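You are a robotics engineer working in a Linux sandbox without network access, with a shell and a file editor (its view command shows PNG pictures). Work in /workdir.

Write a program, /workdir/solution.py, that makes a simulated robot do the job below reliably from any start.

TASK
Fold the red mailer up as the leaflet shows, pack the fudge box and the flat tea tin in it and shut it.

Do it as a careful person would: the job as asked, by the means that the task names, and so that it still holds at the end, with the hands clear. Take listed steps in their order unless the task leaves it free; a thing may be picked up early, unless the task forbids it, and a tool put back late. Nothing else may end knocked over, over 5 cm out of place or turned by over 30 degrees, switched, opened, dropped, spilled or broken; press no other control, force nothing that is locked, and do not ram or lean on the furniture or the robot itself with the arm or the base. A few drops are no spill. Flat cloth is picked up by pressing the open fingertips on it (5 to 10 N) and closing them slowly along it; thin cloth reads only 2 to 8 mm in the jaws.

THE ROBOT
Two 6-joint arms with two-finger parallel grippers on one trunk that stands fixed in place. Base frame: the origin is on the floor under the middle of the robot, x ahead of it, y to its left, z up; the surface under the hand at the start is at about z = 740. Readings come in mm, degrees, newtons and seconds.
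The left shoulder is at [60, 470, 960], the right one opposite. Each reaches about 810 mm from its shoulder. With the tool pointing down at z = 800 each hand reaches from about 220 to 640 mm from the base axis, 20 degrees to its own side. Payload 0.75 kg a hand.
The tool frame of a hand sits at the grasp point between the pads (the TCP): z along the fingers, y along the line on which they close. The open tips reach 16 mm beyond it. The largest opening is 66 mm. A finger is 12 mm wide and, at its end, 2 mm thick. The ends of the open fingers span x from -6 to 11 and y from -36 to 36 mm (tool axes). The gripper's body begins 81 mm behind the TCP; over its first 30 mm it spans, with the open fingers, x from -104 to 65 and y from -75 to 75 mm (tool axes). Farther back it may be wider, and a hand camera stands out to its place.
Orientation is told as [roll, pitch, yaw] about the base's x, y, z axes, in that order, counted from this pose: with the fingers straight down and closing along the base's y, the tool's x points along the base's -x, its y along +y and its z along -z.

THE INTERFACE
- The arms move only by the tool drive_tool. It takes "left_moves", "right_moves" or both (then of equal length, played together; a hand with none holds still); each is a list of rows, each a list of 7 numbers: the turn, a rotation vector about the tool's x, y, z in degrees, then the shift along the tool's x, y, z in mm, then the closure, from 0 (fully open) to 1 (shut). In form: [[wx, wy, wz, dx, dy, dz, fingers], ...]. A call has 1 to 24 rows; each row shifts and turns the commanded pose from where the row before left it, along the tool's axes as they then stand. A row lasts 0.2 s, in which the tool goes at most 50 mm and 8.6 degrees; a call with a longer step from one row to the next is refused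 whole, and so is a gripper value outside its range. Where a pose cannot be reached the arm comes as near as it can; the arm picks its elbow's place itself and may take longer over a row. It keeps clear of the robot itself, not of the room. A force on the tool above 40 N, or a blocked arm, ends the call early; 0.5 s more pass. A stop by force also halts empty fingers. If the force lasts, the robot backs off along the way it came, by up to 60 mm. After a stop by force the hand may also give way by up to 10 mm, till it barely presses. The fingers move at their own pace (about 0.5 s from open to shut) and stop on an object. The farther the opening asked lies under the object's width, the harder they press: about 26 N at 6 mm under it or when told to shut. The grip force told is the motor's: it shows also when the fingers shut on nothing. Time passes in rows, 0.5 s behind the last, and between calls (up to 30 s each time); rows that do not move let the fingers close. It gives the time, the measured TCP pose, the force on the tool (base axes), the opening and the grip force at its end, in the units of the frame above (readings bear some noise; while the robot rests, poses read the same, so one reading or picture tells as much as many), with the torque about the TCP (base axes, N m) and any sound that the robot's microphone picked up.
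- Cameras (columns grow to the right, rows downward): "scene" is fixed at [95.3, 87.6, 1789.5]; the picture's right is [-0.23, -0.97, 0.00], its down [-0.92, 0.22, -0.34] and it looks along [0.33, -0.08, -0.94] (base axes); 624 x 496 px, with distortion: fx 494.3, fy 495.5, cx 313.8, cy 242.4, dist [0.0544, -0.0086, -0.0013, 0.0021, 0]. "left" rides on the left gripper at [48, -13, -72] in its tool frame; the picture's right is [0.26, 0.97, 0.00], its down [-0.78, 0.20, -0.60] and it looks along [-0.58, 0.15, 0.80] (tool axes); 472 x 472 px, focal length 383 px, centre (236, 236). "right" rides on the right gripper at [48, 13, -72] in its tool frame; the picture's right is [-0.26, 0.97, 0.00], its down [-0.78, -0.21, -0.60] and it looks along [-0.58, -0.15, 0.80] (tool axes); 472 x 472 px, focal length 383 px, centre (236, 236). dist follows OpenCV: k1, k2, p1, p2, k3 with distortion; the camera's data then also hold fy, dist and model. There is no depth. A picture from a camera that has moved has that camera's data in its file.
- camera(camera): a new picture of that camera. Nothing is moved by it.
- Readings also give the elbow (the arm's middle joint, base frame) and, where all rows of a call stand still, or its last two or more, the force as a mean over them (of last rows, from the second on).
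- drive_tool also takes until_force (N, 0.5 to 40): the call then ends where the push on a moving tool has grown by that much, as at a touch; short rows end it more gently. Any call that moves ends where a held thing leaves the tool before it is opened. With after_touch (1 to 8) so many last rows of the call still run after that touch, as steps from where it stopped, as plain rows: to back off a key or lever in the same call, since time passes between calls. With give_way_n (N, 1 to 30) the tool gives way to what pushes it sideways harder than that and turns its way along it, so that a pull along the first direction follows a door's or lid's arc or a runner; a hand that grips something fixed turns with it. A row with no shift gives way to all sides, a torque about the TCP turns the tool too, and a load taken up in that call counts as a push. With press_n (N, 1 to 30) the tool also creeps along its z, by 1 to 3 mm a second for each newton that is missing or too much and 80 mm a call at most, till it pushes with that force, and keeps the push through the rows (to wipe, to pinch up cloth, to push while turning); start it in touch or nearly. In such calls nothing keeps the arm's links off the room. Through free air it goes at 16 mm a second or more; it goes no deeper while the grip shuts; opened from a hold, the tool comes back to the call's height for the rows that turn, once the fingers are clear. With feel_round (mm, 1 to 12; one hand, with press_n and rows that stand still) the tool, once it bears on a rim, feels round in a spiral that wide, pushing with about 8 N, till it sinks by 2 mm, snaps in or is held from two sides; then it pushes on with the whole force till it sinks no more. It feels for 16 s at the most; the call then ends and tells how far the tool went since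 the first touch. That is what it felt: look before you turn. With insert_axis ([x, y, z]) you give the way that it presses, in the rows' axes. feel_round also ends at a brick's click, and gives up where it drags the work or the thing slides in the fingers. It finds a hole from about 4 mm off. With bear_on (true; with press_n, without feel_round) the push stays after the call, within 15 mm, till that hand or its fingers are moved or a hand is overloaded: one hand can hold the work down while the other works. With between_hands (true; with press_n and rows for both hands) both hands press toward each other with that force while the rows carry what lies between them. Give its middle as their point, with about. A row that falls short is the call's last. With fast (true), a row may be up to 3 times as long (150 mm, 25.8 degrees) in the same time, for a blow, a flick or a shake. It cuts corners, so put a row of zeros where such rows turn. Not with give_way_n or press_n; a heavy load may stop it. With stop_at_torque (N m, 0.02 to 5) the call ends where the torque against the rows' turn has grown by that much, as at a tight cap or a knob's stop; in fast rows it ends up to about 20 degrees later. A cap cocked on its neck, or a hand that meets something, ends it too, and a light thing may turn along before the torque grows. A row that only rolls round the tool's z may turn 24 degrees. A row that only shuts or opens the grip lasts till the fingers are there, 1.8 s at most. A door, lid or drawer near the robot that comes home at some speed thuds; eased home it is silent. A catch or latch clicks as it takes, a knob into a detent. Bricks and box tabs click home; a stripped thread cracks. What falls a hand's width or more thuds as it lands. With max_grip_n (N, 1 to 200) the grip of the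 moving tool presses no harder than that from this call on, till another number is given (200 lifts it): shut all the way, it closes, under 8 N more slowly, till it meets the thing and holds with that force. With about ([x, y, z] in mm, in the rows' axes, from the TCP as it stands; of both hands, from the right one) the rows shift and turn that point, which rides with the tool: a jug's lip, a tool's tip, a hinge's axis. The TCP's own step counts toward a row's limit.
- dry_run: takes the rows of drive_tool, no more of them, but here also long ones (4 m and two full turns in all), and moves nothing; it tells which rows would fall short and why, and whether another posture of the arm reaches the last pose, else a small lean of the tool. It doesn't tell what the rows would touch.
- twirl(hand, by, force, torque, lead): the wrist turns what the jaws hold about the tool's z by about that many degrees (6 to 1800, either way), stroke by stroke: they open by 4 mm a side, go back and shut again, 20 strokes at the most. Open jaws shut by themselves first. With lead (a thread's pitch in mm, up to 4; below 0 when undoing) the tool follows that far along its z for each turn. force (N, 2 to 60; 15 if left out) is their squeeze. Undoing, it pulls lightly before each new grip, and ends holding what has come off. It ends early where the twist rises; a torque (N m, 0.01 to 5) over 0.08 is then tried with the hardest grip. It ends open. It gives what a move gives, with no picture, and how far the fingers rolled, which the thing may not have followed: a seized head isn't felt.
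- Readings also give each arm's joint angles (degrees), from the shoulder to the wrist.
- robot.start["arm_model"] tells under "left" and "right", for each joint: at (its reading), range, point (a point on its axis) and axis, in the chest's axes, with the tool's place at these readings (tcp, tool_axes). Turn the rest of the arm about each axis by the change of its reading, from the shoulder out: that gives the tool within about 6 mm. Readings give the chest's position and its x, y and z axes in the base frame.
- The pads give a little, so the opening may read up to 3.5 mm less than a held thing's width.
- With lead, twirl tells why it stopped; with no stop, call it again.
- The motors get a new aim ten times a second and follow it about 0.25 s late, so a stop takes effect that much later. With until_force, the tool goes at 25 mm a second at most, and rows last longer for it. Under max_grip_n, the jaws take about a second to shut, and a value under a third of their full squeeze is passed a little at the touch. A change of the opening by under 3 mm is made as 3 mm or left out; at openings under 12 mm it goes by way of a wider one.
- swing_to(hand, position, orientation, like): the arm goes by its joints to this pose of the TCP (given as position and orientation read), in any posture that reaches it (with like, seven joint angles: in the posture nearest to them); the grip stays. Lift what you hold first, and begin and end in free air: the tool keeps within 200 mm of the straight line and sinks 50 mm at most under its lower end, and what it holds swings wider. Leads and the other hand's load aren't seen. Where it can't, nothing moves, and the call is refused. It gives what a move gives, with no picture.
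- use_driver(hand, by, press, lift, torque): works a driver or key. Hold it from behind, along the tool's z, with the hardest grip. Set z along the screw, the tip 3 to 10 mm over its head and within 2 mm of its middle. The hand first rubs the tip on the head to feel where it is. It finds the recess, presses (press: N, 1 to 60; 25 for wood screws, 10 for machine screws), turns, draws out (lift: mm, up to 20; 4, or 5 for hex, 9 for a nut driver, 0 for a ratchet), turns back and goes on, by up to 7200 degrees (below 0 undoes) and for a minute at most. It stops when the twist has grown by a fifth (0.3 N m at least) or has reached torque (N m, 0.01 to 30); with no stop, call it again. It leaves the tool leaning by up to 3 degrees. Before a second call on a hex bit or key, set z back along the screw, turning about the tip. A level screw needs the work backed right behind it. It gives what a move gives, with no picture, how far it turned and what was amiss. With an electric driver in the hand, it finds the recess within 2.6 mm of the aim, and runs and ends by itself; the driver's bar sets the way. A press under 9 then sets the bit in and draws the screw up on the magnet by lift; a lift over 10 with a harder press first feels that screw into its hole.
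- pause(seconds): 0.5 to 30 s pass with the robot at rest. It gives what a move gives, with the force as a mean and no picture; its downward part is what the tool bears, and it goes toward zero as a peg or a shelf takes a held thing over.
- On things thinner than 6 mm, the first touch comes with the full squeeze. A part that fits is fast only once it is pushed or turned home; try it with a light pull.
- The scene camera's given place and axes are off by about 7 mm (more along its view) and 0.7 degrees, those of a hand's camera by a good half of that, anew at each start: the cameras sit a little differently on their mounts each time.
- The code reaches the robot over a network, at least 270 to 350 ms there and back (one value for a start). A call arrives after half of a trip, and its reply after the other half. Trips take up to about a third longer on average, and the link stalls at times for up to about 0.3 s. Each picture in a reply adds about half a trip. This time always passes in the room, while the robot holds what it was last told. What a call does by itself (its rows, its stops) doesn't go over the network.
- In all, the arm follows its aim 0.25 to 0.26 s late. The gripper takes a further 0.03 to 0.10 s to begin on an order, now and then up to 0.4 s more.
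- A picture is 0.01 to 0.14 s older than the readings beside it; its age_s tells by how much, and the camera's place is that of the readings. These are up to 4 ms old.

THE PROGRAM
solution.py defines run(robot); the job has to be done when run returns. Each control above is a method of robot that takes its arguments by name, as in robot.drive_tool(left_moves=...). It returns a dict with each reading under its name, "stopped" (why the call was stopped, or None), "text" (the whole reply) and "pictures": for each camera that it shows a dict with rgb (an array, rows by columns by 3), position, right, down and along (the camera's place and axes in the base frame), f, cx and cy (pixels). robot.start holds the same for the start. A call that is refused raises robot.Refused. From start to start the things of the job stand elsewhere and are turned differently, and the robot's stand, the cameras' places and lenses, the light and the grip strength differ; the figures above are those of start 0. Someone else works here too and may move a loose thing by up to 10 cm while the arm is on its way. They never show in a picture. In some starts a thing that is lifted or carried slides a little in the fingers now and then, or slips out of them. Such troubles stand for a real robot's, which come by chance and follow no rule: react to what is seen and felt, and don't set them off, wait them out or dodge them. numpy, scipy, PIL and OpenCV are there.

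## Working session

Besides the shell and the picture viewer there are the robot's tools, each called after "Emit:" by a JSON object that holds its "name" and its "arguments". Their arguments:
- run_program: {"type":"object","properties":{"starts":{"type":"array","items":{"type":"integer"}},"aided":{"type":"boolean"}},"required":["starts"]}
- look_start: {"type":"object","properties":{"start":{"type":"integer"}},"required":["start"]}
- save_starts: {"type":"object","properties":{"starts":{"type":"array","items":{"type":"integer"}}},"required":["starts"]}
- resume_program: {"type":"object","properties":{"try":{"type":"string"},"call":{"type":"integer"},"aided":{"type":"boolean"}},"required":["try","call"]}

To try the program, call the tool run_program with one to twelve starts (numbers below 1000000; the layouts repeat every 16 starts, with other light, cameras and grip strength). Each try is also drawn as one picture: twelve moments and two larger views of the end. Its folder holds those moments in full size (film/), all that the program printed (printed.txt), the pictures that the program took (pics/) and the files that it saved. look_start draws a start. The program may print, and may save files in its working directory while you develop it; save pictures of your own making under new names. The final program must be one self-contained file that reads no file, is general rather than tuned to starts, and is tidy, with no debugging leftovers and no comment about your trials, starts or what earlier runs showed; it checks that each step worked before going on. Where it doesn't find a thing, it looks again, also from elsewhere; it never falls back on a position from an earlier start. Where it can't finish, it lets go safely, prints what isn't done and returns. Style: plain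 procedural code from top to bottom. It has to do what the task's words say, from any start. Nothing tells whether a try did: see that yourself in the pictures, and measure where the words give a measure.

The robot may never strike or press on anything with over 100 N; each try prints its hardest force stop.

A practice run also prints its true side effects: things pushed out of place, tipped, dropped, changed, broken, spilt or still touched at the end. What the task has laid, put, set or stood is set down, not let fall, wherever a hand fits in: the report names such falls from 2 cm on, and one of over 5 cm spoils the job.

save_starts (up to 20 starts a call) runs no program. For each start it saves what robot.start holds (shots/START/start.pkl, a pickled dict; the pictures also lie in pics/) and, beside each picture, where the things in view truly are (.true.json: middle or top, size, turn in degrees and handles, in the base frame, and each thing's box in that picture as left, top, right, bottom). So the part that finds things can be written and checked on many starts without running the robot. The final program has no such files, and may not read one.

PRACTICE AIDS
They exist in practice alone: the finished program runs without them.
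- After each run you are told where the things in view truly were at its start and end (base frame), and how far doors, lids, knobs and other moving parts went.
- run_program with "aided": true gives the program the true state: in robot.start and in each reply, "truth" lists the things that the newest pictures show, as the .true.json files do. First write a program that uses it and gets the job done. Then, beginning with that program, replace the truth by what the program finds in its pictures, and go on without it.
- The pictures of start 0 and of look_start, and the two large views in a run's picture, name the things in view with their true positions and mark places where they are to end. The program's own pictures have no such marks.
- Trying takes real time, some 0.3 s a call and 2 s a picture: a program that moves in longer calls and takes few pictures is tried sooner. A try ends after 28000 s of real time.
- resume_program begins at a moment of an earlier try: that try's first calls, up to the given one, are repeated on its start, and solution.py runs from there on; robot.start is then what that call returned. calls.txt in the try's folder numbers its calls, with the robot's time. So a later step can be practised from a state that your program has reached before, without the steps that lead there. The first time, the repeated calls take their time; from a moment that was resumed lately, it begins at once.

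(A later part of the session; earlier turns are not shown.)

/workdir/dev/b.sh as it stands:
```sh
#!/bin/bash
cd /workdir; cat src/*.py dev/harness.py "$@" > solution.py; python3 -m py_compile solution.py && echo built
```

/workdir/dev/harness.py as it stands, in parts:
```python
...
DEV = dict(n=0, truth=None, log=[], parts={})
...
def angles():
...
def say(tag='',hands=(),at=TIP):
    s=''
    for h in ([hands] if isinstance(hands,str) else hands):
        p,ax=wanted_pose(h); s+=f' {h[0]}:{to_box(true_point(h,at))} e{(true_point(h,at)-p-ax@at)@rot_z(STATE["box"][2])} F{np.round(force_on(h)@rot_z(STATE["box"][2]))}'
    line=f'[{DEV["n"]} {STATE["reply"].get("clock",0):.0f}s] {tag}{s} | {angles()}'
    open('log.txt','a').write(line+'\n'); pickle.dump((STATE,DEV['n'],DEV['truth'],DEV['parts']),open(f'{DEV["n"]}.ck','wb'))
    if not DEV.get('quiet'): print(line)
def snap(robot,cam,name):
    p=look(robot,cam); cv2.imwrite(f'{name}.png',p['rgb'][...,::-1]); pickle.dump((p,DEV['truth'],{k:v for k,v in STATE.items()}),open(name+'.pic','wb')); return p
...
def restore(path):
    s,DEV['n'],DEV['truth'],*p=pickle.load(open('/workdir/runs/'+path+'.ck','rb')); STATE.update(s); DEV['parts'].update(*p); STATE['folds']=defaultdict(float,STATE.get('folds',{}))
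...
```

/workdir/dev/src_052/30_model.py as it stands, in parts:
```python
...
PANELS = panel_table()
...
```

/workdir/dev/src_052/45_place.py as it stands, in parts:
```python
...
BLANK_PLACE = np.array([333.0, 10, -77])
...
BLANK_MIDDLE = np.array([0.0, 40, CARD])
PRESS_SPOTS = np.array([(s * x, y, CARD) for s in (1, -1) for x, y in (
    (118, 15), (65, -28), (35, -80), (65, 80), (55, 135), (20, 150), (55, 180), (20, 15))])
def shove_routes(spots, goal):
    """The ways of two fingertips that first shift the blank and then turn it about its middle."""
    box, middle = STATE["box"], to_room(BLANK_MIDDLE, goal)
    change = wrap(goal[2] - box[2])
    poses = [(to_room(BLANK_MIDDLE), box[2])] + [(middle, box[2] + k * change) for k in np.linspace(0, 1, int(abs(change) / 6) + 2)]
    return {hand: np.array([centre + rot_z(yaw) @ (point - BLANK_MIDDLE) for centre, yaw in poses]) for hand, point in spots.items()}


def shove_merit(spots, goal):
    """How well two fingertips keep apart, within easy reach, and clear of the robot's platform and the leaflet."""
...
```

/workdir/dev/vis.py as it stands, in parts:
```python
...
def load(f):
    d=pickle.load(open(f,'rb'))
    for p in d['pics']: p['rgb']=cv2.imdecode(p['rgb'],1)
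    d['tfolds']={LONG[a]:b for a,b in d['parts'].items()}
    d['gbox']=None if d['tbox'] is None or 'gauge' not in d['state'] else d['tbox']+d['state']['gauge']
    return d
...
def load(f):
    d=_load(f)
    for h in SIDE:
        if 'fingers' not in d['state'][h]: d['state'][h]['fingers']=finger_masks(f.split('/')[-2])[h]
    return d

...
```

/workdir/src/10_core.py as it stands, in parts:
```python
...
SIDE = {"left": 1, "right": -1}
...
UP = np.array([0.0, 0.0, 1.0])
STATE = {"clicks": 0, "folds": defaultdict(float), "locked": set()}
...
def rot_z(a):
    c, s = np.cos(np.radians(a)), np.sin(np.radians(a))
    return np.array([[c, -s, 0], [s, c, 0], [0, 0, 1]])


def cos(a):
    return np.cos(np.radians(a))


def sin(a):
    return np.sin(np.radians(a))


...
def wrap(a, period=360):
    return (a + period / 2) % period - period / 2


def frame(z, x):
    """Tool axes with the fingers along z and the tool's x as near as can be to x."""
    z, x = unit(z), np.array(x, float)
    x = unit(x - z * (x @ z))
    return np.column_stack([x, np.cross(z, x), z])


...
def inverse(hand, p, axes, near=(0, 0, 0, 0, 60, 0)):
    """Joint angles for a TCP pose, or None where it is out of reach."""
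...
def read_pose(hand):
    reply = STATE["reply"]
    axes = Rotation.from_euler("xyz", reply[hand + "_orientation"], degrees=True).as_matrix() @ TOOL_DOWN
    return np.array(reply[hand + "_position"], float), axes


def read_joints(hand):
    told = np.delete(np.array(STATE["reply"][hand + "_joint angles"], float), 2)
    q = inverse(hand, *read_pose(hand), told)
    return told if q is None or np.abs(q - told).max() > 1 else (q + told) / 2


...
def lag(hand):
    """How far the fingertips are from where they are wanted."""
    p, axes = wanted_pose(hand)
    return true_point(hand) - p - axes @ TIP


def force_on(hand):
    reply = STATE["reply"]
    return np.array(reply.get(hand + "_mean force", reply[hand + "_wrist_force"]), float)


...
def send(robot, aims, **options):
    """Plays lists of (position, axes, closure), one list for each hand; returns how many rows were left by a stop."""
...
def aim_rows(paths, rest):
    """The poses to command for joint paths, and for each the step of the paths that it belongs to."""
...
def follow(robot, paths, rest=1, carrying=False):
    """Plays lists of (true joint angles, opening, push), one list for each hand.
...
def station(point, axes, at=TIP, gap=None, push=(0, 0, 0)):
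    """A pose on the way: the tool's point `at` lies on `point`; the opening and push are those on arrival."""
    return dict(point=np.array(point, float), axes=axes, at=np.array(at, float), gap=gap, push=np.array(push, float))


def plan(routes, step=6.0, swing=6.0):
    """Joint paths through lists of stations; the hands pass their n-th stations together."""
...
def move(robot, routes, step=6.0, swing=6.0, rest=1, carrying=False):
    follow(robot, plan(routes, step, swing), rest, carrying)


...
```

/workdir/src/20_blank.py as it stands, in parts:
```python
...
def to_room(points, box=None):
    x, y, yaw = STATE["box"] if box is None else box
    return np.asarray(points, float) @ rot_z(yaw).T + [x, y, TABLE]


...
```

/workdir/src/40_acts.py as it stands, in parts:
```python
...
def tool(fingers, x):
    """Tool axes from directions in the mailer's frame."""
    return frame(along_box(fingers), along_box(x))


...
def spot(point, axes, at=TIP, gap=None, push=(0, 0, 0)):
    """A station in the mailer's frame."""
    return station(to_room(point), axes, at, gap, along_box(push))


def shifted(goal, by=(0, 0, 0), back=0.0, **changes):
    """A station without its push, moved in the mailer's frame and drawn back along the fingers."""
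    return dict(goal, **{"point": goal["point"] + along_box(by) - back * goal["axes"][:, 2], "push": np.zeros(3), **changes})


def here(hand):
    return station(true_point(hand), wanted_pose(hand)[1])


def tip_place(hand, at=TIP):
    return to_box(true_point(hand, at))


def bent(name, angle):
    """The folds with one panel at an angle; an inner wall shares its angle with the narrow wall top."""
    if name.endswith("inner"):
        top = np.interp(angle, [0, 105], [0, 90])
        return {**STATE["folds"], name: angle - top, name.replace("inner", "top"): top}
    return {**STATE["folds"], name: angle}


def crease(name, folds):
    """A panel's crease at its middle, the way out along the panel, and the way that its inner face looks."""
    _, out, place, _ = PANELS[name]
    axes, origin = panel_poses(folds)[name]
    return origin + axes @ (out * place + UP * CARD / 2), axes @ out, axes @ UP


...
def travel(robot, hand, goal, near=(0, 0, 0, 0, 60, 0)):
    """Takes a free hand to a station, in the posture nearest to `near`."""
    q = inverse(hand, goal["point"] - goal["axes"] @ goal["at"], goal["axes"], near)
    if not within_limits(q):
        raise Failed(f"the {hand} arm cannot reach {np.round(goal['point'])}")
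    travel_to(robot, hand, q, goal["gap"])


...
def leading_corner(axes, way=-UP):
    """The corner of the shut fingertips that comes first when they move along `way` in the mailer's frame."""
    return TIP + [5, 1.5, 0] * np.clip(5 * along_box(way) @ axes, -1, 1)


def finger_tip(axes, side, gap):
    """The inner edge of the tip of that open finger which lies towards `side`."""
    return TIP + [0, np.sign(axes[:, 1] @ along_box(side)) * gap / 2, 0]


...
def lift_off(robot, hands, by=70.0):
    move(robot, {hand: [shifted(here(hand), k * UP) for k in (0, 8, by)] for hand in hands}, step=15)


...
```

```bash
cd /workdir/runs; cat > /tmp/a.py <<'EOF'
import glob,re,pickle,numpy as np
from collections import defaultdict
for d in sorted(glob.glob('05[23]_start*')):
    out=[]
    for l in open(d+'/log.txt'):
        m=re.match(r'\[(\d+) \d+s\] shut \((\d+), (\d+), \S+ (\d+) (\S+) l:\[(.*?)\] e\[(.*?)\]',l)
        if m and int(m[2])>=24:
            P=pickle.load(open(f'{d}/{m[1]}.ck','rb'))[3]; L,T=P['LID'],P['TUCK']; r=np.radians
            y=51.5-99*np.sin(r(L))-52*np.sin(r(L+T)); z=60+99*np.cos(r(L))+52*np.cos(r(L+T)); e=np.array(m[7].split(),float)
            out.append(f'{L:.0f}/{T:.0f} t({y:.0f},{z:.0f}) e({e[1]:.0f},{e[2]:.0f})')
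    if out: print(d[:3]+d[9:],' | '.join(out[:6]))
EOF
python3 /tmp/a.py
```

```text
0521 25/98 t(-34,121) e(-3,0) | 40/103 t(-43,95) e(-5,1) | 49/112 t(-40,75) e(-4,-0) | 62/108 t(-45,55) e(-7,-2) | 66/104 t(-48,49) e(-5,0) | 75/100 t(-48,34) e(-5,-3)
05211 26/106 t(-31,113) e(-3,-4) | 30/111 t(-31,105) e(5,9) | 59/107 t(-46,61) e(-8,-8) | 66/105 t(-47,49) e(-8,-5) | 70/102 t(-49,42) e(-6,-4) | 74/101 t(-48,36) e(-3,-2)
0522 23/97 t(-32,125) e(-2,2) | 35/105 t(-38,101) e(-2,5) | 56/130 t(-25,64) e(-6,-8) | 62/115 t(-38,55) e(-6,-4) | 71/102 t(-48,41) e(-7,-5) | 75/100 t(-48,34) e(-5,-3)
0523 27/108 t(-30,111) e(-2,-6) | 43/109 t(-40,87) e(-5,-3) | 55/110 t(-43,67) e(-7,-3) | 66/105 t(-47,48) e(-8,-7) | 71/102 t(-49,40) e(-5,-5) | 80/97 t(-48,25) e(-4,-7)
0525 24/101 t(-32,120) e(-3,-1) | 39/105 t(-41,95) e(-5,0) | 52/107 t(-45,72) e(-7,-0) | 60/106 t(-46,59) e(-7,-2) | 67/103 t(-48,47) e(-6,-2) | 74/101 t(-48,36) e(-5,-3)
0528 24/106 t(-28,118) e(-2,-1) | 40/110 t(-39,90) e(-5,-1) | 53/132 t(-23,68) e(-4,-4) | 61/120 t(-34,56) e(-5,-4) | 69/112 t(-40,44) e(-6,-3) | 74/102 t(-48,36) e(-6,-2)
0529 26/105 t(-31,116) e(-3,-3) | 41/108 t(-40,90) e(-6,-2) | 50/113 t(-40,74) e(-5,-1) | 64/109 t(-44,52) e(-8,-5) | 69/106 t(-46,44) e(-6,-3) | 74/101 t(-48,35) e(-5,-3)
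0530 23/113 t(-23,113) e(-0,-5) | 39/113 t(-35,90) e(-4,-1) | 59/117 t(-37,59) e(-9,-10) | 65/108 t(-44,51) e(-8,-7) | 71/104 t(-46,41) e(-7,-5) | 79/98 t(-48,27) e(-6,-7)
05312 24/104 t(-30,118) e(-2,-1) | 40/107 t(-40,93) e(-5,0) | 50/110 t(-42,75) e(-6,0) | 63/108 t(-45,54) e(-8,-4) | 69/103 t(-48,44) e(-7,-2) | 72/102 t(-48,38) e(-4,-1)
05313 23/104 t(-29,120) e(-3,-2) | 39/105 t(-41,95) e(-6,1) | 50/105 t(-47,77) e(-8,2) | 60/105 t(-48,59) e(-8,0) | 66/103 t(-49,49) e(-6,1) | 72/101 t(-49,39) e(-5,-1)
05315 25/97 t(-34,123) e(-3,0) | 41/102 t(-45,93) e(-6,0) | 51/109 t(-43,74) e(-6,0) | 60/102 t(-50,61) e(-7,0) | 60/100 t(-52,60) e(-5,8) | 76/84 t(-63,35) e(-9,-3)
0534 26/112 t(-27,111) e(-2,-6) | 39/113 t(-36,91) e(-4,-2) | 59/116 t(-38,59) e(-9,-10) | 65/108 t(-44,50) e(-8,-7) | 74/101 t(-48,35) e(-9,-8) | 79/98 t(-48,26) e(-6,-7)
0536 27/107 t(-31,113) e(-4,-5) | 42/106 t(-42,90) e(-7,-2) | 49/111 t(-41,76) e(-6,-2) | 62/109 t(-44,55) e(-8,-4) | 68/103 t(-49,46) e(-6,-3) | 74/101 t(-48,35) e(-6,-4)
0537 23/104 t(-28,120) e(-2,-0) | 37/111 t(-36,95) e(-3,1) | 50/115 t(-38,74) e(-6,-0) | 60/114 t(-40,57) e(-6,-3) | 68/110 t(-43,46) e(-6,-2) | 77/100 t(-48,31) e(-6,-5)
```

View /workdir/runs/053_start10/film.png

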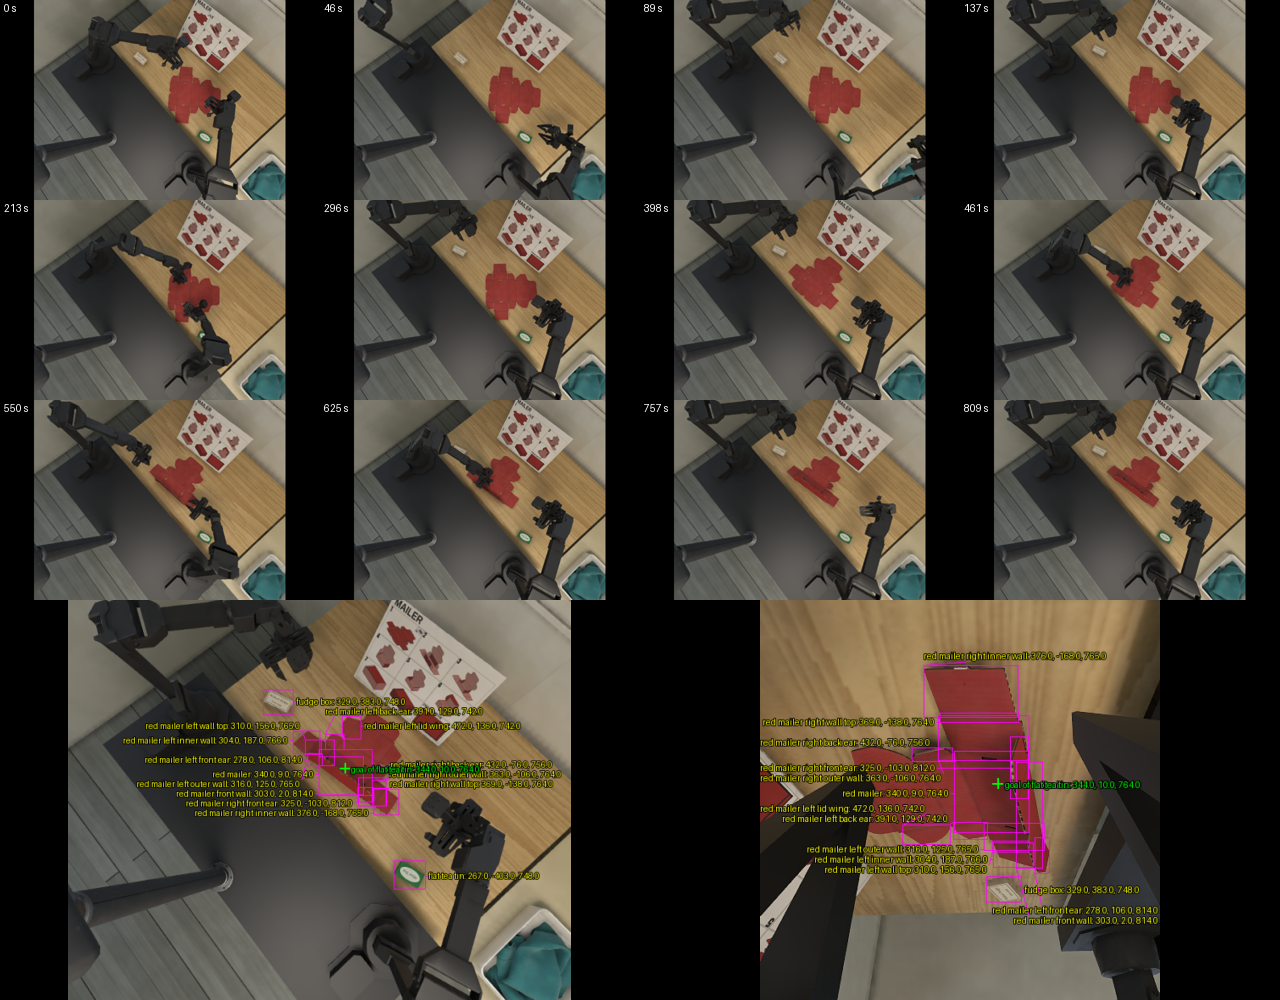

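```bash
cd /workdir; cat > /tmp/a.py <<'EOF'
exec(open('/workdir/dev/vis.py').read())
def show(paths,rest=1,n=12):
    r0={h:read_pose(h)[0] for h in paths}; a0={h:STATE[h]['aim'] for h in paths}; q0={h:read_joints(h) for h in paths}
    print('way',{h:STATE[h]['way'] for h in paths},'q',q0, 'F',{h:force_on(h) for h in paths})
    aims,steps=aim_rows(paths,rest)
    for i in range(-1,n):
        s=f'{i+1} '
        for h in paths:
            p,ax=(a0[h] if i<0 else aims[h][i][:2]); s+=f' {h[0]} d{p-r0[h]} dq{inverse(h,p,ax,q0[h])-q0[h]}'
        print(s)
s=pickle.load(open('/workdir/runs/053_start10/241.ck','rb'))[0]; STATE.update(s)
print('lag',lag('left'),STATE['reply'].get('left_wrist_force'))
show(plan({"left": [shifted(here("left"), by) for by in ([0, 0, 0], [0, 0, 10], [-25, 0, 80], [-170, 0, 130])]}, step=20),n=7)
d=load('/workdir/runs/053_start10/v065.set'); STATE.update(d['state']); 
place=BLANK_PLACE; change = wrap(place[2] - STATE["box"][2]); yaw = STATE["box"][2] + change / np.ceil(abs(change) / 80 + 0.01)
goal=np.r_[(to_room(BLANK_MIDDLE, place) - rot_z(yaw) @ BLANK_MIDDLE)[:2], wrap(yaw)]
spots = max(({"left": a, "right": b} for a in PRESS_SPOTS for b in PRESS_SPOTS), key=lambda pair: shove_merit(pair, goal)); print(spots)
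routes={}
for hand, points in shove_routes(spots, goal).items():
    axes = frame([-0.1, -0.45 * SIDE[hand], -1], [-1, 0, 0]); drags = np.diff(points, axis=0, prepend=points[:1]); print(hand,points[:4].ravel())
    routes[hand] = [station(point, axes, leading_corner(axes), 0.0, 5 * drag / (np.linalg.norm(drag) + 2) - 8 * UP) for point, drag in zip(points, drags)]
show(plan(routes,step=12),n=8)
EOF
python3 /tmp/a.py
```

```text
lag [-3.7  0.3  0.3] [-1.3, 0.2, 22.0]
way {'left': array([ 1. ,  1. , -0.3,  1. , -1. , -1. ])} q {'left': array([ 55.6,  37.1, 100. ,  19.7,  23.2, 140.7])} F {'left': array([-1.3,  0.2, 22. ])}
0  l d[ -6.6  11.6 -22.4] dq[-0.2  2.2  0.6 -0.   0.2 -0.3]
1  l d[-1.9  3.5  2.4] dq[-0.1 -0.8  1.  -0.  -0.   0.2]
2  l d[ 0.5 -1.5 12.2] dq[ 0.1 -1.8  0.8 -0.1 -0.3  0.4]
3  l d[ 2.7 -6.  21.2] dq[ 0.2 -2.7  0.6 -0.1 -0.6  0.5]
4  l d[ 1.5 -5.  30.6] dq[ 0.2 -4.   0.7 -1.1  1.   1.5]
5  l d[ 2.   3.2 47.5] dq[-0.4 -7.1  2.2 -1.8  2.6  2.1]
6  l d[-0.   9.9 64.3] dq[ -0.7 -10.1   3.5  -2.6   4.3   2.7]
7  l d[-2.  16.5 81.2] dq[ -1.1 -13.    4.6  -3.3   6.2   3.3]
{'left': array([-65., -28.,   3.]), 'right': array([118.,  15.,   3.])}
left [391.8 -24.5 743.  372.9 113.1 743.  363.1 112.6 743.  353.4 111.2 743. ]
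right [ 287.6 -181.   743.   268.8  -43.4  743.   275.8  -53.9  743.   284.   -63.5  743. ]
way {'left': array([ 1.,  1., -1.,  1., -1., -1.]), 'right': array([ 1.,  1., -1.,  1., -1., -1.])} q {'left': array([48.5, 54.3, 65.2, 28.1, 48.2, 30.2]), 'right': array([ 38.3,  25.4, 126.9,  58.5,  27.4, -12.2])} F {'left': array([ 1.2,  2.2, 14.4]), 'right': array([-5.1, -7.6, 21.8])}
0  l d[ -4.8   4.  -10.2] dq[ 0.2  0.5  0.9 -0.3 -0.3 -0.1] r d[-2.2 -1.5 -7.3] dq[ 0.3  1.1 -0.1 -0.4 -0.5  0.6]
1  l d[ -4.8   4.  -10.2] dq[ 0.2  0.5  0.9 -0.3 -0.3 -0.1] r d[-2.2 -1.5 -7.3] dq[ 0.3  1.1 -0.1 -0.4 -0.5  0.6]
2  l d[-0.1  3.7  8.4] dq[-0.2 -1.8  1.8 -0.3 -0.3 -0.1] r d[-2.3 -1.9 -7.4] dq[ 0.3  1.1 -0.1 -0.7 -0.5  1. ]
3  l d[-1.7 15.9  7.8] dq[-0.9 -3.6  5.7  0.7 -1.8 -2.1] r d[-4.1  9.9 -7.4] dq[ 2.   1.7 -1.5 -1.3 -0.7  3.5]
4  l d[-3.3 28.   7.2] dq[-1.6 -5.3  9.3  1.6 -3.2 -4.1] r d[-5.8 21.7 -7.3] dq[ 3.8  2.3 -3.  -2.1 -0.9  6. ]
5  l d[-5.  40.   6.6] dq[-2.4 -7.  12.7  2.6 -4.4 -6. ] r d[-7.6 33.5 -7.2] dq[ 5.4  3.  -4.6 -3.  -1.   8.6]
6  l d[-6.6 52.1  6.1] dq[-3.2 -8.5 16.   3.6 -5.5 -8. ] r d[-9.3 45.4 -7.1] dq[ 7.   3.7 -6.2 -4.  -1.  11.3]
7  l d[-8.3 64.1  5.5] dq[ -4.   -9.9  19.1   4.5  -6.6 -10.1] r d[-11.1  57.2  -6.9] dq[ 8.5  4.4 -7.9 -5.2 -1.1 14. ]
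8  l d[-10.   76.1   5. ] dq[ -4.9 -11.3  22.1   5.5  -7.5 -12.1] r d[-13.1  69.1  -6.7] dq[10.   5.1 -9.7 -6.5 -1.  16.8]
```

```bash
cd /workdir; cat > dev/e.py <<'EOF'
def main(robot):
    restore('053_start10/241')
    paths=plan({"left": [shifted(here("left"), by) for by in ([0, 0, 0], [0, 0, 10], [-25, 0, 80], [-170, 0, 130])]}, step=20)
    aims,steps=aim_rows(paths,1); STATE['left']['aim']=pickle.load(open('/workdir/runs/053_start10/241.ck','rb'))[0]['left']['aim']
    for i in range(6):
        send(robot,{'left':aims['left'][i:i+1]}); r=STATE['reply']
        print(i,r['left_position'],r['left_wrist_force'],r['left_ft_torque'],r['right_position'],r['right_wrist_force'],angles())
        if i in (0,4): snap(robot,'scene',f's{i}')
EOF
dev/b.sh dev/e.py
```

```text
built
```

Emit:
{"name": "resume_program", "arguments": {"try": "053_start10", "call": 241, "aided": true}}

```text
start 10: the program ran to its end; ended at 689 s after 8 calls; force stops 4, the hardest at 40 N; side effects: gift mailer right back ear is still touched; picture: runs/054_start10/film.png
truly, at the start (base frame, mm): red mailer middle [366.0, -89.0, 741.0], turned -137.0 degrees; fudge box middle [296.0, 330.0, 748.0], turned -81.0 degrees; red mailer inside top [369.0, -92.0, 743.0], turned -137.0 degrees; flat tea tin middle [267.0, -403.0, 748.0], turned 108.0 degrees; red mailer right lid wing middle [403.0, -273.0, 741.0], turned to 0.0 degrees (shut 90.0, open 0.0); red mailer right back ear middle [341.0, -220.0, 741.0], turned to 0.0 degrees (shut 90.0, open 0.0); red mailer right wall top middle [256.0, -191.0, 741.0], turned to -0.0 degrees (shut 90.0, open 0.0); red mailer right outer wall middle [280.0, -169.0, 741.0], turned to -0.0 degrees (shut 90.0, open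 0.0); red mailer right inner wall middle [233.0, -212.0, 741.0], turned to -0.0 degrees (shut 90.0, open 0.0); red mailer lid middle [475.0, -205.0, 741.0], turned to -0.0 degrees (shut 90.0, open 0.0); red mailer back wall middle [421.0, -148.0, 741.0], turned to -0.0 degrees (shut 90.0, open 0.0); red mailer left front ear middle [390.0, 42.0, 741.0], turned to -0.0 degrees (shut 90.0, open 0.0); red mailer tuck flap middle [526.0, -260.0, 741.0], turned to -0.0 degrees (shut 90.0, open 0.0); red mailer front wall middle [311.0, -30.0, 741.0], turned to 0.0 degrees (shut 90.0, open 0.0); red mailer left outer wall middle [452.0, -9.0, 741.0], turned to -0.0 degrees (shut 90.0, open 0.0); red mailer left wall top middle [475.0, 13.0, 741.0], turned to -0.0 degrees (shut 90.0, open 0.0)
truly, at the end (base frame, mm): red mailer middle [332.0, 6.0, 741.0], turned -78.0 degrees; fudge box middle [329.0, 383.0, 748.0], turned -69.0 degrees; red mailer inside top [336.0, 7.0, 743.0], turned -78.0 degrees; flat tea tin middle [267.0, -403.0, 748.0], turned 108.0 degrees; red mailer right back ear middle [412.0, -84.0, 770.0], turned to 25.4 degrees (shut 90.0, open 0.0); red mailer right lid wing middle [463.0, -66.0, 831.0], turned to 1.2 degrees (shut 90.0, open 0.0); red mailer front wall middle [278.0, -5.0, 770.0], turned to 82.7 degrees (shut 90.0, open 0.0); red mailer right outer wall middle [357.0, -109.0, 742.0], turned to 0.4 degrees (shut 90.0, open 0.0); red mailer left front ear middle [252.0, 99.0, 768.0], turned to -10.4 degrees (shut 90.0, open 0.0); red mailer left outer wall middle [308.0, 121.0, 742.0], turned to 0.7 degrees (shut 90.0, open 0.0); red mailer right wall top middle [364.0, -140.0, 742.0], turned to 0.6 degrees (shut 90.0, open 0.0); red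 mailer back wall middle [399.0, 20.0, 766.0], turned to 55.7 degrees (shut 90.0, open 0.0); red mailer left back ear middle [376.0, 125.0, 764.0], turned to 0.2 degrees (shut 90.0, open 0.0); red mailer right inner wall middle [370.0, -171.0, 742.0], turned to -0.0 degrees (shut 90.0, open 0.0); red mailer left wall top middle [301.0, 153.0, 742.0], turned to 0.5 degrees (shut 90.0, open 0.0); red mailer lid middle [442.0, 30.0, 831.0], turned to -0.1 degrees (shut 90.0, open 0.0)
truly, parts that move: red mailer right lid wing turns from 90 (shut) to 0 (open) degrees: 0 at the start, 0 to 1.3 on the way, 1.2 at the end; red mailer right back ear turns from 90 (shut) to 0 (open) degrees: 0 at the start, 0 to 76.9 on the way, 25.4 at the end; red mailer right wall top turns from 90 (shut) to 0 (open) degrees: -0 at the start, -0 to 1.3 on the way, 0.6 at the end; red mailer right outer wall turns from 90 (shut) to 0 (open) degrees: -0 at the start, -0.1 to 2 on the way, 0.4 at the end; red mailer right inner wall turns from 90 (shut) to 0 (open) degrees: -0 at the start, -0 to -0 on the way, -0 at the end; red mailer lid turns from 90 (shut) to 0 (open) degrees: -0 at the start, -0.1 to 0.1 on the way, -0.1 at the end; red mailer back wall turns from 90 (shut) to 0 (open) degrees: -0 at the start, -0 to 55.7 on the way, 55.7 at the end; red mailer left front ear turns from 90 (shut) to 0 (open) degrees: -0 at the start, -23.8 to 0.2 on the way, -10.4 at the end
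0 [321.7, 41.0, 759.3] [4.0, -6.3, 6.4] [-0.05, -0.02, -0.03] [435.1, -86.1, 792.0] [3.6, 2.4, 2.2] B=54 F=83 Lfe=-10 Rbe=25 box 334 7 741 yaw -79 tilt 0
1 [321.3, 41.4, 759.4] [3.0, -2.9, 0.2] [-0.04, -0.1, -0.01] [434.6, -85.8, 792.2] [3.2, 2.5, 1.8] B=55 F=83 Lfe=-10 Rbe=25 box 333 7 741 yaw -79 tilt 0
2 [320.6, 41.8, 759.6] [2.1, -3.2, -2.0] [0.04, 0.04, -0.03] [434.4, -85.6, 792.4] [3.9, 2.1, 1.8] B=55 F=83 Lfe=-10 Rbe=25 box 333 7 741 yaw -79 tilt 0
3 [319.8, 43.3, 767.5] [1.0, -1.0, -2.4] [-0.05, -0.06, 0.03] [434.2, -85.6, 792.5] [1.8, 1.8, 1.2] B=55 F=83 Lfe=-10 Rbe=25 box 333 7 741 yaw -78 tilt 0
4 [319.8, 47.7, 786.2] [0.5, -2.9, -2.6] [-0.08, -0.06, 0.03] [434.0, -85.5, 792.6] [2.6, 1.9, 1.6] B=55 F=83 Lfe=-10 Rbe=25 box 333 7 741 yaw -78 tilt 0
5 [318.5, 53.6, 803.7] [2.6, -1.8, -1.8] [-0.04, -0.03, 0.06] [433.7, -85.7, 792.8] [2.2, 1.0, 0.3] B=56 F=83 Lfe=-10 Rbe=25 Rfe=3 box 332 6 741 yaw -78 tilt 0
```

```bash
cd /workdir; cat > dev/e.py <<'EOF'
def main(robot):
    restore('053_start10/241')
    paths=plan({"left": [shifted(here("left"), by) for by in ([0, 0, 0], [0, 0, 10], [-25, 0, 80], [-170, 0, 130])]}, step=20)
    a0=STATE['left']['aim']; aims,steps=aim_rows(paths,1); STATE['left']['aim']=a0
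    send(robot,{'left':aims['left']}); r=STATE['reply']
    print(r['text'][:1200])
EOF
dev/b.sh dev/e.py
```

```text
built
```

Emit:
{"name": "resume_program", "arguments": {"try": "053_start10", "call": 241}}

```text
start 10: the program ran to its end; ended at 683 s after 1 calls; force stops 1, the hardest at 40 N; side effects: gift mailer right back ear is still touched; picture: runs/055_start10/film.png
truly, at the start (base frame, mm): red mailer middle [366.0, -89.0, 741.0], turned -137.0 degrees; fudge box middle [296.0, 330.0, 748.0], turned -81.0 degrees; red mailer inside top [369.0, -92.0, 743.0], turned -137.0 degrees; flat tea tin middle [267.0, -403.0, 748.0], turned 108.0 degrees; red mailer right lid wing middle [403.0, -273.0, 741.0], turned to 0.0 degrees (shut 90.0, open 0.0); red mailer right back ear middle [341.0, -220.0, 741.0], turned to 0.0 degrees (shut 90.0, open 0.0); red mailer right wall top middle [256.0, -191.0, 741.0], turned to -0.0 degrees (shut 90.0, open 0.0); red mailer right outer wall middle [280.0, -169.0, 741.0], turned to -0.0 degrees (shut 90.0, open 0.0); red mailer right inner wall middle [233.0, -212.0, 741.0], turned to -0.0 degrees (shut 90.0, open 0.0); red mailer lid middle [475.0, -205.0, 741.0], turned to -0.0 degrees (shut 90.0, open 0.0); red mailer back wall middle [421.0, -148.0, 741.0], turned to -0.0 degrees (shut 90.0, open 0.0); red mailer left front ear middle [390.0, 42.0, 741.0], turned to -0.0 degrees (shut 90.0, open 0.0); red mailer tuck flap middle [526.0, -260.0, 741.0], turned to -0.0 degrees (shut 90.0, open 0.0); red mailer front wall middle [311.0, -30.0, 741.0], turned to 0.0 degrees (shut 90.0, open 0.0); red mailer left outer wall middle [452.0, -9.0, 741.0], turned to -0.0 degrees (shut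 90.0, open 0.0); red mailer left wall top middle [475.0, 13.0, 741.0], turned to -0.0 degrees (shut 90.0, open 0.0)
truly, at the end (base frame, mm): red mailer middle [334.0, 6.0, 742.0], turned -78.0 degrees; fudge box middle [329.0, 383.0, 748.0], turned -69.0 degrees; red mailer inside top [338.0, 7.0, 743.0], turned -78.0 degrees; flat tea tin middle [267.0, -403.0, 748.0], turned 108.0 degrees; red mailer right back ear middle [414.0, -84.0, 770.0], turned to 25.9 degrees (shut 90.0, open 0.0); red mailer front wall middle [280.0, -5.0, 770.0], turned to 82.7 degrees (shut 90.0, open 0.0); red mailer right lid wing middle [465.0, -66.0, 830.0], turned to 1.2 degrees (shut 90.0, open 0.0); red mailer back wall middle [401.0, 20.0, 765.0], turned to 54.8 degrees (shut 90.0, open 0.0); red mailer right outer wall middle [358.0, -109.0, 742.0], turned to 0.4 degrees (shut 90.0, open 0.0); red mailer left outer wall middle [310.0, 121.0, 742.0], turned to 0.6 degrees (shut 90.0, open 0.0); red mailer left front ear middle [254.0, 99.0, 768.0], turned to -10.4 degrees (shut 90.0, open 0.0); red mailer right wall top middle [365.0, -140.0, 742.0], turned to 0.6 degrees (shut 90.0, open 0.0); red mailer left back ear middle [378.0, 125.0, 764.0], turned to 0.2 degrees (shut 90.0, open 0.0); red mailer right inner wall middle [371.0, -171.0, 742.0], turned to -0.0 degrees (shut 90.0, open 0.0); red mailer left wall top middle [304.0, 153.0, 742.0], turned to 0.5 degrees (shut 90.0, open 0.0); red mailer lid middle [445.0, 30.0, 830.0], turned to -0.1 degrees (shut 90.0, open 0.0)
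truly, parts that move: red mailer right lid wing turns from 90 (shut) to 0 (open) degrees: 0 at the start, 0 to 1.2 on the way, 1.2 at the end; red mailer right back ear turns from 90 (shut) to 0 (open) degrees: 0 at the start, 0 to 26.1 on the way, 25.9 at the end; red mailer right wall top turns from 90 (shut) to 0 (open) degrees: -0 at the start, -0 to 0.6 on the way, 0.6 at the end; red mailer right outer wall turns from 90 (shut) to 0 (open) degrees: -0 at the start, -0 to 0.4 on the way, 0.4 at the end; red mailer right inner wall turns from 90 (shut) to 0 (open) degrees: -0 at the start, -0 to -0 on the way, -0 at the end; red mailer lid turns from 90 (shut) to 0 (open) degrees: -0 at the start, -0.1 to -0 on the way, -0.1 at the end; red mailer back wall turns from 90 (shut) to 0 (open) degrees: -0 at the start, -0 to 54.8 on the way, 54.8 at the end; red mailer left front ear turns from 90 (shut) to 0 (open) degrees: -0 at the start, -10.4 to -0 on the way, -10.4 at the end
   !! 242 stopped in row 3 (left hand): the force on the tool passed its limit at 40 N (the readings are from after the stop); the commanded pose is now the mea
clock: 682.9
left_position: [322.5, 40.5, 759.7]
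left_orientation: [-0.7, 22.4, 102.1]
left_wrist_force: [0.5, 0.5, 0.5]
left_ft_torque: [0.05, 0.02, -0.04]
left_grip_width: 0.0
left_grasp_force: 0.1
left_joint angles: [55.5, 36.8, 0.0, 100.4, 20.2, 22.8, 140.5]
left_elbow: [188.9, 281.9, 1163.9]
right_position: [435.4, -85.9, 792.4]
right_orientation: [41.3, -39.8, 39.2]
right_wrist_force: [-0.2, 0.5, 1.8]
right_ft_torque: [0.0, 0.24, -0.04]
right_grip_width: 2.2
right_grasp_force: 33.0
right_joint angles: [29.9, 43.5, 0.0, 96.3, -97.2, -47.3, 90.1]
right_elbow: [276.1, -345.2, 1136.9]
left joints allow a turn about the tool's z of: [310.0, -30.0]
chest position: [0.2, 0.0, 959.9]
chest axes: [[1.0, 0.0, 0.0], [0.0, 1.0, 0.0], [0.0, 0.0, 1.0]]
stops so far: 5, the hardest at 40 N
stopped in row 3 (left hand): the force on the tool passed its limit at 40 N (the readings are from after the stop); the commanded pose is now the measured one
```

```bash
cd /workdir; cat > dev/e.py <<'EOF'
def main(robot):
    restore('053_start10/241'); h='left'; q=STATE[h]['want'].copy()
    def F(t): print(t,force_on(h),read_pose(h)[0])
    for p in (18,22,26,30,34,38):
        follow(robot,{h:[(q,0.0,-p*UP)]},rest=1); F(p)
        if np.linalg.norm(force_on(h))>42: break
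    try:
        follow(robot,{h:[(q,0.0,-k*UP) for k in np.linspace(p,-6,20)]},rest=1); F('released')
    except Failed as e: print(e)
EOF
dev/b.sh dev/e.py
```

```text
built
```

Emit:
{"name": "resume_program", "arguments": {"try": "053_start10", "call": 241}}

```text
start 10: the program ran to its end; ended at 686 s after 3 calls; force stops 1, the hardest at 43 N; side effects: gift mailer is still touched; gift mailer right back ear is still touched; picture: runs/056_start10/film.png
truly, at the start (base frame, mm): red mailer middle [366.0, -89.0, 741.0], turned -137.0 degrees; fudge box middle [296.0, 330.0, 748.0], turned -81.0 degrees; red mailer inside top [369.0, -92.0, 743.0], turned -137.0 degrees; flat tea tin middle [267.0, -403.0, 748.0], turned 108.0 degrees; red mailer right lid wing middle [403.0, -273.0, 741.0], turned to 0.0 degrees (shut 90.0, open 0.0); red mailer right back ear middle [341.0, -220.0, 741.0], turned to 0.0 degrees (shut 90.0, open 0.0); red mailer right wall top middle [256.0, -191.0, 741.0], turned to -0.0 degrees (shut 90.0, open 0.0); red mailer right outer wall middle [280.0, -169.0, 741.0], turned to -0.0 degrees (shut 90.0, open 0.0); red mailer right inner wall middle [233.0, -212.0, 741.0], turned to -0.0 degrees (shut 90.0, open 0.0); red mailer lid middle [475.0, -205.0, 741.0], turned to -0.0 degrees (shut 90.0, open 0.0); red mailer back wall middle [421.0, -148.0, 741.0], turned to -0.0 degrees (shut 90.0, open 0.0); red mailer left front ear middle [390.0, 42.0, 741.0], turned to -0.0 degrees (shut 90.0, open 0.0); red mailer tuck flap middle [526.0, -260.0, 741.0], turned to -0.0 degrees (shut 90.0, open 0.0); red mailer front wall middle [311.0, -30.0, 741.0], turned to 0.0 degrees (shut 90.0, open 0.0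); red mailer left outer wall middle [452.0, -9.0, 741.0], turned to -0.0 degrees (shut 90.0, open 0.0); red mailer left wall top middle [475.0, 13.0, 741.0], turned to -0.0 degrees (shut 90.0, open 0.0)
truly, at the end (base frame, mm): red mailer middle [334.0, 6.0, 742.0], turned -79.0 degrees; fudge box middle [329.0, 383.0, 748.0], turned -69.0 degrees; red mailer inside top [338.0, 7.0, 743.0], turned -79.0 degrees; flat tea tin middle [267.0, -403.0, 748.0], turned 108.0 degrees; red mailer right back ear middle [413.0, -85.0, 770.0], turned to 25.6 degrees (shut 90.0, open 0.0); red mailer front wall middle [280.0, -5.0, 770.0], turned to 82.7 degrees (shut 90.0, open 0.0); red mailer right lid wing middle [465.0, -67.0, 831.0], turned to 1.2 degrees (shut 90.0, open 0.0); red mailer back wall middle [401.0, 20.0, 765.0], turned to 55.1 degrees (shut 90.0, open 0.0); red mailer right outer wall middle [358.0, -109.0, 742.0], turned to 0.4 degrees (shut 90.0, open 0.0); red mailer left outer wall middle [311.0, 121.0, 742.0], turned to 0.2 degrees (shut 90.0, open 0.0); red mailer left front ear middle [255.0, 99.0, 768.0], turned to -10.4 degrees (shut 90.0, open 0.0); red mailer right wall top middle [364.0, -141.0, 742.0], turned to 0.6 degrees (shut 90.0, open 0.0); red mailer left back ear middle [379.0, 125.0, 764.0], turned to 0.2 degrees (shut 90.0, open 0.0); red mailer right inner wall middle [370.0, -171.0, 742.0], turned to -0.0 degrees (shut 90.0, open 0.0); red mailer left wall top middle [305.0, 153.0, 742.0], turned to 0.6 degrees (shut 90.0, open 0.0); red mailer lid middle [445.0, 29.0, 830.0], turned to 0.0 degrees (shut 90.0, open 0.0)
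truly, parts that move: red mailer right lid wing turns from 90 (shut) to 0 (open) degrees: 0 at the start, 0 to 1.2 on the way, 1.2 at the end; red mailer right back ear turns from 90 (shut) to 0 (open) degrees: 0 at the start, 0 to 27.1 on the way, 25.6 at the end; red mailer right wall top turns from 90 (shut) to 0 (open) degrees: -0 at the start, -0 to 0.6 on the way, 0.6 at the end; red mailer right outer wall turns from 90 (shut) to 0 (open) degrees: -0 at the start, -0 to 0.4 on the way, 0.4 at the end; red mailer right inner wall turns from 90 (shut) to 0 (open) degrees: -0 at the start, -0 to -0 on the way, -0 at the end; red mailer lid turns from 90 (shut) to 0 (open) degrees: -0 at the start, -0 to -0 on the way, 0 at the end; red mailer back wall turns from 90 (shut) to 0 (open) degrees: -0 at the start, -0 to 55.1 on the way, 55.1 at the end; red mailer left front ear turns from 90 (shut) to 0 (open) degrees: -0 at the start, -10.4 to -0 on the way, -10.4 at the end
18 [-0.3  0.8 31.9] [323.   39.7 758.5]
22 [-0.3 -2.5 34.1] [323.   39.8 758.5]
   !! 244 stopped in row 2 (left hand): the force on the tool passed its limit at 43 N (the readings are from after the stop); the commanded pose is now the mea
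FAILED a move was stopped (stopped in row 2 (left hand): the force on the tool passed its limit at 43 N (the readings are from after the stop); the commanded pose is now the measured one)
```

```bash
cd /workdir; cat > dev/e.py <<'EOF'
def main(robot):
    restore('053_start10/241'); h='left'; q=STATE[h]['want'].copy()
    def F(t): print(t,force_on(h),read_pose(h)[0])
    for p in (18,20,21):
        follow(robot,{h:[(q,0.0,-p*UP)]},rest=1); F(p)
    try:
        follow(robot,{h:[(q,0.0,-k*UP) for k in np.linspace(p,-30,23)]},rest=1); F('released')
    except Failed as e: print(e)
    for p,n in ((0,10),(14,4)):
        follow(robot,{h:[(q,0.0,-k*UP) for k in np.linspace(-STATE[h]['push'][2],p,n)]},rest=1); F(p)
    for p in (-2,14,-8,14,-14,14,-20):
        try: follow(robot,{h:[(q,0.0,-k*UP) for k in np.linspace(-STATE[h]['push'][2],p,2 if p<0 else 8)[1:]]},rest=1); F(p)
        except Failed as e: print(p,e); break
EOF
dev/b.sh dev/e.py
```

```text
built
```

Emit:
{"name": "resume_program", "arguments": {"try": "053_start10", "call": 241}}

```text
start 10: the program ran to its end; ended at 708 s after 13 calls; force stops 0; side effects: gift mailer right back ear is still touched; picture: runs/057_start10/film.png
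truly, at the start (base frame, mm): red mailer middle [366.0, -89.0, 741.0], turned -137.0 degrees; fudge box middle [296.0, 330.0, 748.0], turned -81.0 degrees; red mailer inside top [369.0, -92.0, 743.0], turned -137.0 degrees; flat tea tin middle [267.0, -403.0, 748.0], turned 108.0 degrees; red mailer right lid wing middle [403.0, -273.0, 741.0], turned to 0.0 degrees (shut 90.0, open 0.0); red mailer right back ear middle [341.0, -220.0, 741.0], turned to 0.0 degrees (shut 90.0, open 0.0); red mailer right wall top middle [256.0, -191.0, 741.0], turned to -0.0 degrees (shut 90.0, open 0.0); red mailer right outer wall middle [280.0, -169.0, 741.0], turned to -0.0 degrees (shut 90.0, open 0.0); red mailer right inner wall middle [233.0, -212.0, 741.0], turned to -0.0 degrees (shut 90.0, open 0.0); red mailer lid middle [475.0, -205.0, 741.0], turned to -0.0 degrees (shut 90.0, open 0.0); red mailer back wall middle [421.0, -148.0, 741.0], turned to -0.0 degrees (shut 90.0, open 0.0); red mailer left front ear middle [390.0, 42.0, 741.0], turned to -0.0 degrees (shut 90.0, open 0.0); red mailer tuck flap middle [526.0, -260.0, 741.0], turned to -0.0 degrees (shut 90.0, open 0.0); red mailer front wall middle [311.0, -30.0, 741.0], turned to 0.0 degrees (shut 90.0, open 0.0); red mailer left outer wall middle [452.0, -9.0, 741.0], turned to -0.0 degrees (shut 90.0, open 0.0); red mailer left wall top middle [475.0, 13.0, 741.0], turned to -0.0 degrees (shut 90.0, open 0.0)
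truly, at the end (base frame, mm): red mailer middle [331.0, 5.0, 742.0], turned -77.0 degrees; fudge box middle [329.0, 383.0, 748.0], turned -69.0 degrees; red mailer inside top [334.0, 6.0, 743.0], turned -77.0 degrees; flat tea tin middle [267.0, -403.0, 748.0], turned 108.0 degrees; red mailer right back ear middle [410.0, -84.0, 770.0], turned to 25.8 degrees (shut 90.0, open 0.0); red mailer right lid wing middle [459.0, -66.0, 833.0], turned to 1.2 degrees (shut 90.0, open 0.0); red mailer front wall middle [277.0, -7.0, 770.0], turned to 82.7 degrees (shut 90.0, open 0.0); red mailer back wall middle [396.0, 20.0, 766.0], turned to 57.2 degrees (shut 90.0, open 0.0); red mailer right outer wall middle [356.0, -109.0, 742.0], turned to 0.4 degrees (shut 90.0, open 0.0); red mailer right wall top middle [364.0, -141.0, 742.0], turned to 0.6 degrees (shut 90.0, open 0.0); red mailer left outer wall middle [305.0, 120.0, 742.0], turned to 0.1 degrees (shut 90.0, open 0.0); red mailer left front ear middle [249.0, 97.0, 768.0], turned to -10.3 degrees (shut 90.0, open 0.0); red mailer left back ear middle [372.0, 125.0, 765.0], turned to 0.2 degrees (shut 90.0, open 0.0); red mailer right inner wall middle [370.0, -171.0, 742.0], turned to -0.0 degrees (shut 90.0, open 0.0); red mailer lid middle [438.0, 30.0, 832.0], turned to 0.0 degrees (shut 90.0, open 0.0); red mailer right front ear middle [301.0, -111.0, 769.0], turned to 2.6 degrees (shut 90.0, open 0.0)
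truly, parts that move: red mailer right lid wing turns from 90 (shut) to 0 (open) degrees: 0 at the start, 0 to 1.2 on the way, 1.2 at the end; red mailer right back ear turns from 90 (shut) to 0 (open) degrees: 0 at the start, 0 to 27.1 on the way, 25.8 at the end; red mailer right wall top turns from 90 (shut) to 0 (open) degrees: -0 at the start, -0 to 0.6 on the way, 0.6 at the end; red mailer right outer wall turns from 90 (shut) to 0 (open) degrees: -0 at the start, -0 to 0.4 on the way, 0.4 at the end; red mailer right inner wall turns from 90 (shut) to 0 (open) degrees: -0 at the start, -0 to -0 on the way, -0 at the end; red mailer lid turns from 90 (shut) to 0 (open) degrees: -0 at the start, -0 to -0 on the way, 0 at the end; red mailer back wall turns from 90 (shut) to 0 (open) degrees: -0 at the start, -0 to 57.2 on the way, 57.2 at the end; red mailer left front ear turns from 90 (shut) to 0 (open) degrees: -0 at the start, -10.4 to -0 on the way, -10.3 at the end
18 [-0.3  0.8 31.9] [323.   39.7 758.5]
20 [-0.2 -2.3 31. ] [323.   39.8 758.5]
21 [-1.   0.7 37.3] [323.   39.8 758.4]
released [ 0.   0.4 -2. ] [339.4  16.9 796.4]
0 [ 0.5 -0.7  1.1] [325.5  36.6 761.9]
14 [ 3.5 -3.6 19. ] [325.   38.7 758.8]
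-2 [-3.5  4.7  7.5] [324.8  38.5 759. ]
14 [ 0.7 -3.7 18.1] [324.9  38.6 758.8]
-8 [-0.3  1.4 -1.1] [327.2  35.9 761.3]
14 [ 3.2 -6.1 18.2] [325.2  38.5 759. ]
-14 [ 0.1  0.3 -3. ] [328.9  32.7 764.1]
14 [ 4.5 -8.  17.8] [324.9  37.6 759. ]
-20 [ 0.1  0.4 -2.1] [332.5  25.7 776.6]
```

```bash
cd /workdir; cat > dev/e.py <<'EOF'
def prise2(robot, hand, name, length, beside, x, top, N, steps):
    pivot, out, _ = crease(name, bent(name, 0))
    axes = tool(-UP - 0.14 * out, x)
    at = finger_tip(axes, out, 44)
    edge = (pivot + beside + out * length) * [1, 1, 0]
    travel(robot, hand, spot(edge + 6 * out + 70 * UP, axes, at, 44.0))
    move(robot, {hand: [spot(edge + 6 * out + 8 * UP, axes, at)]}, step=15, rest=0)
    move(robot, {hand: [spot(edge + 5 * out, axes, at, push=-7 * UP)]}, step=3)
    say("table", hand, at)
    move(robot, {hand: [spot(edge, axes, at, push=-N * out - 3 * UP)]}, step=2)
    say("edge", hand, at)
    beside = beside + out * np.clip((tip_place(hand, at) - edge) @ out, -4, 1)
    route = []
    for angle in np.linspace(0, top, 12)[1:]:
        pivot, way, face = crease(name, bent(name, angle))
        route.append(spot(pivot + beside + way * length - face, axes, at, push=-N * cos(angle) * out - 5 * sin(angle) * UP))
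    if steps:
        for g in route[:5]:
            move(robot, {hand: [g]}, step=7, rest=0); say('s',hand,at)
        route=route[5:]
    move(robot, {hand: route}, step=7, rest=0)
    say("top", hand, at)
    move(robot, {hand: [spot(pivot + beside + way * (length + 16), axes, at)]}, step=6)
    lift_off(robot,[hand],50)
def main(robot):
    d=pickle.load(open('/workdir/runs/053_start12/v088.set','rb')); STATE.update(d['state']); DEV['n']=88
    prise2(robot,'right','right front ear',46.8,65*PANELS['front'][1],[0,-1,0],95,8,1)
    prise2(robot,'right','right back ear',46.8,65*PANELS['back'][1],[0,-1,0],95,12,0)
EOF
dev/b.sh dev/e.py; grep -E '^\[8[0-9] |~~ 8' runs/053_start12/log.txt | cut -c1-120
```

```text
built
   ~~ 82 agree 0.91 box [336.2  10.3 -78.1] err [0.1 0.5 0.4] 
[86 228s] hold l:[-23.   -5.9   5.5] e[-2.6 -2.   0.6] F[-4. -1. 24.] |  box 342 10 741 yaw -78 tilt 0
   ~~ 88 agree 0.89 box [336.7   9.2 -78. ] err [0.4 0.4 0.5] 
```

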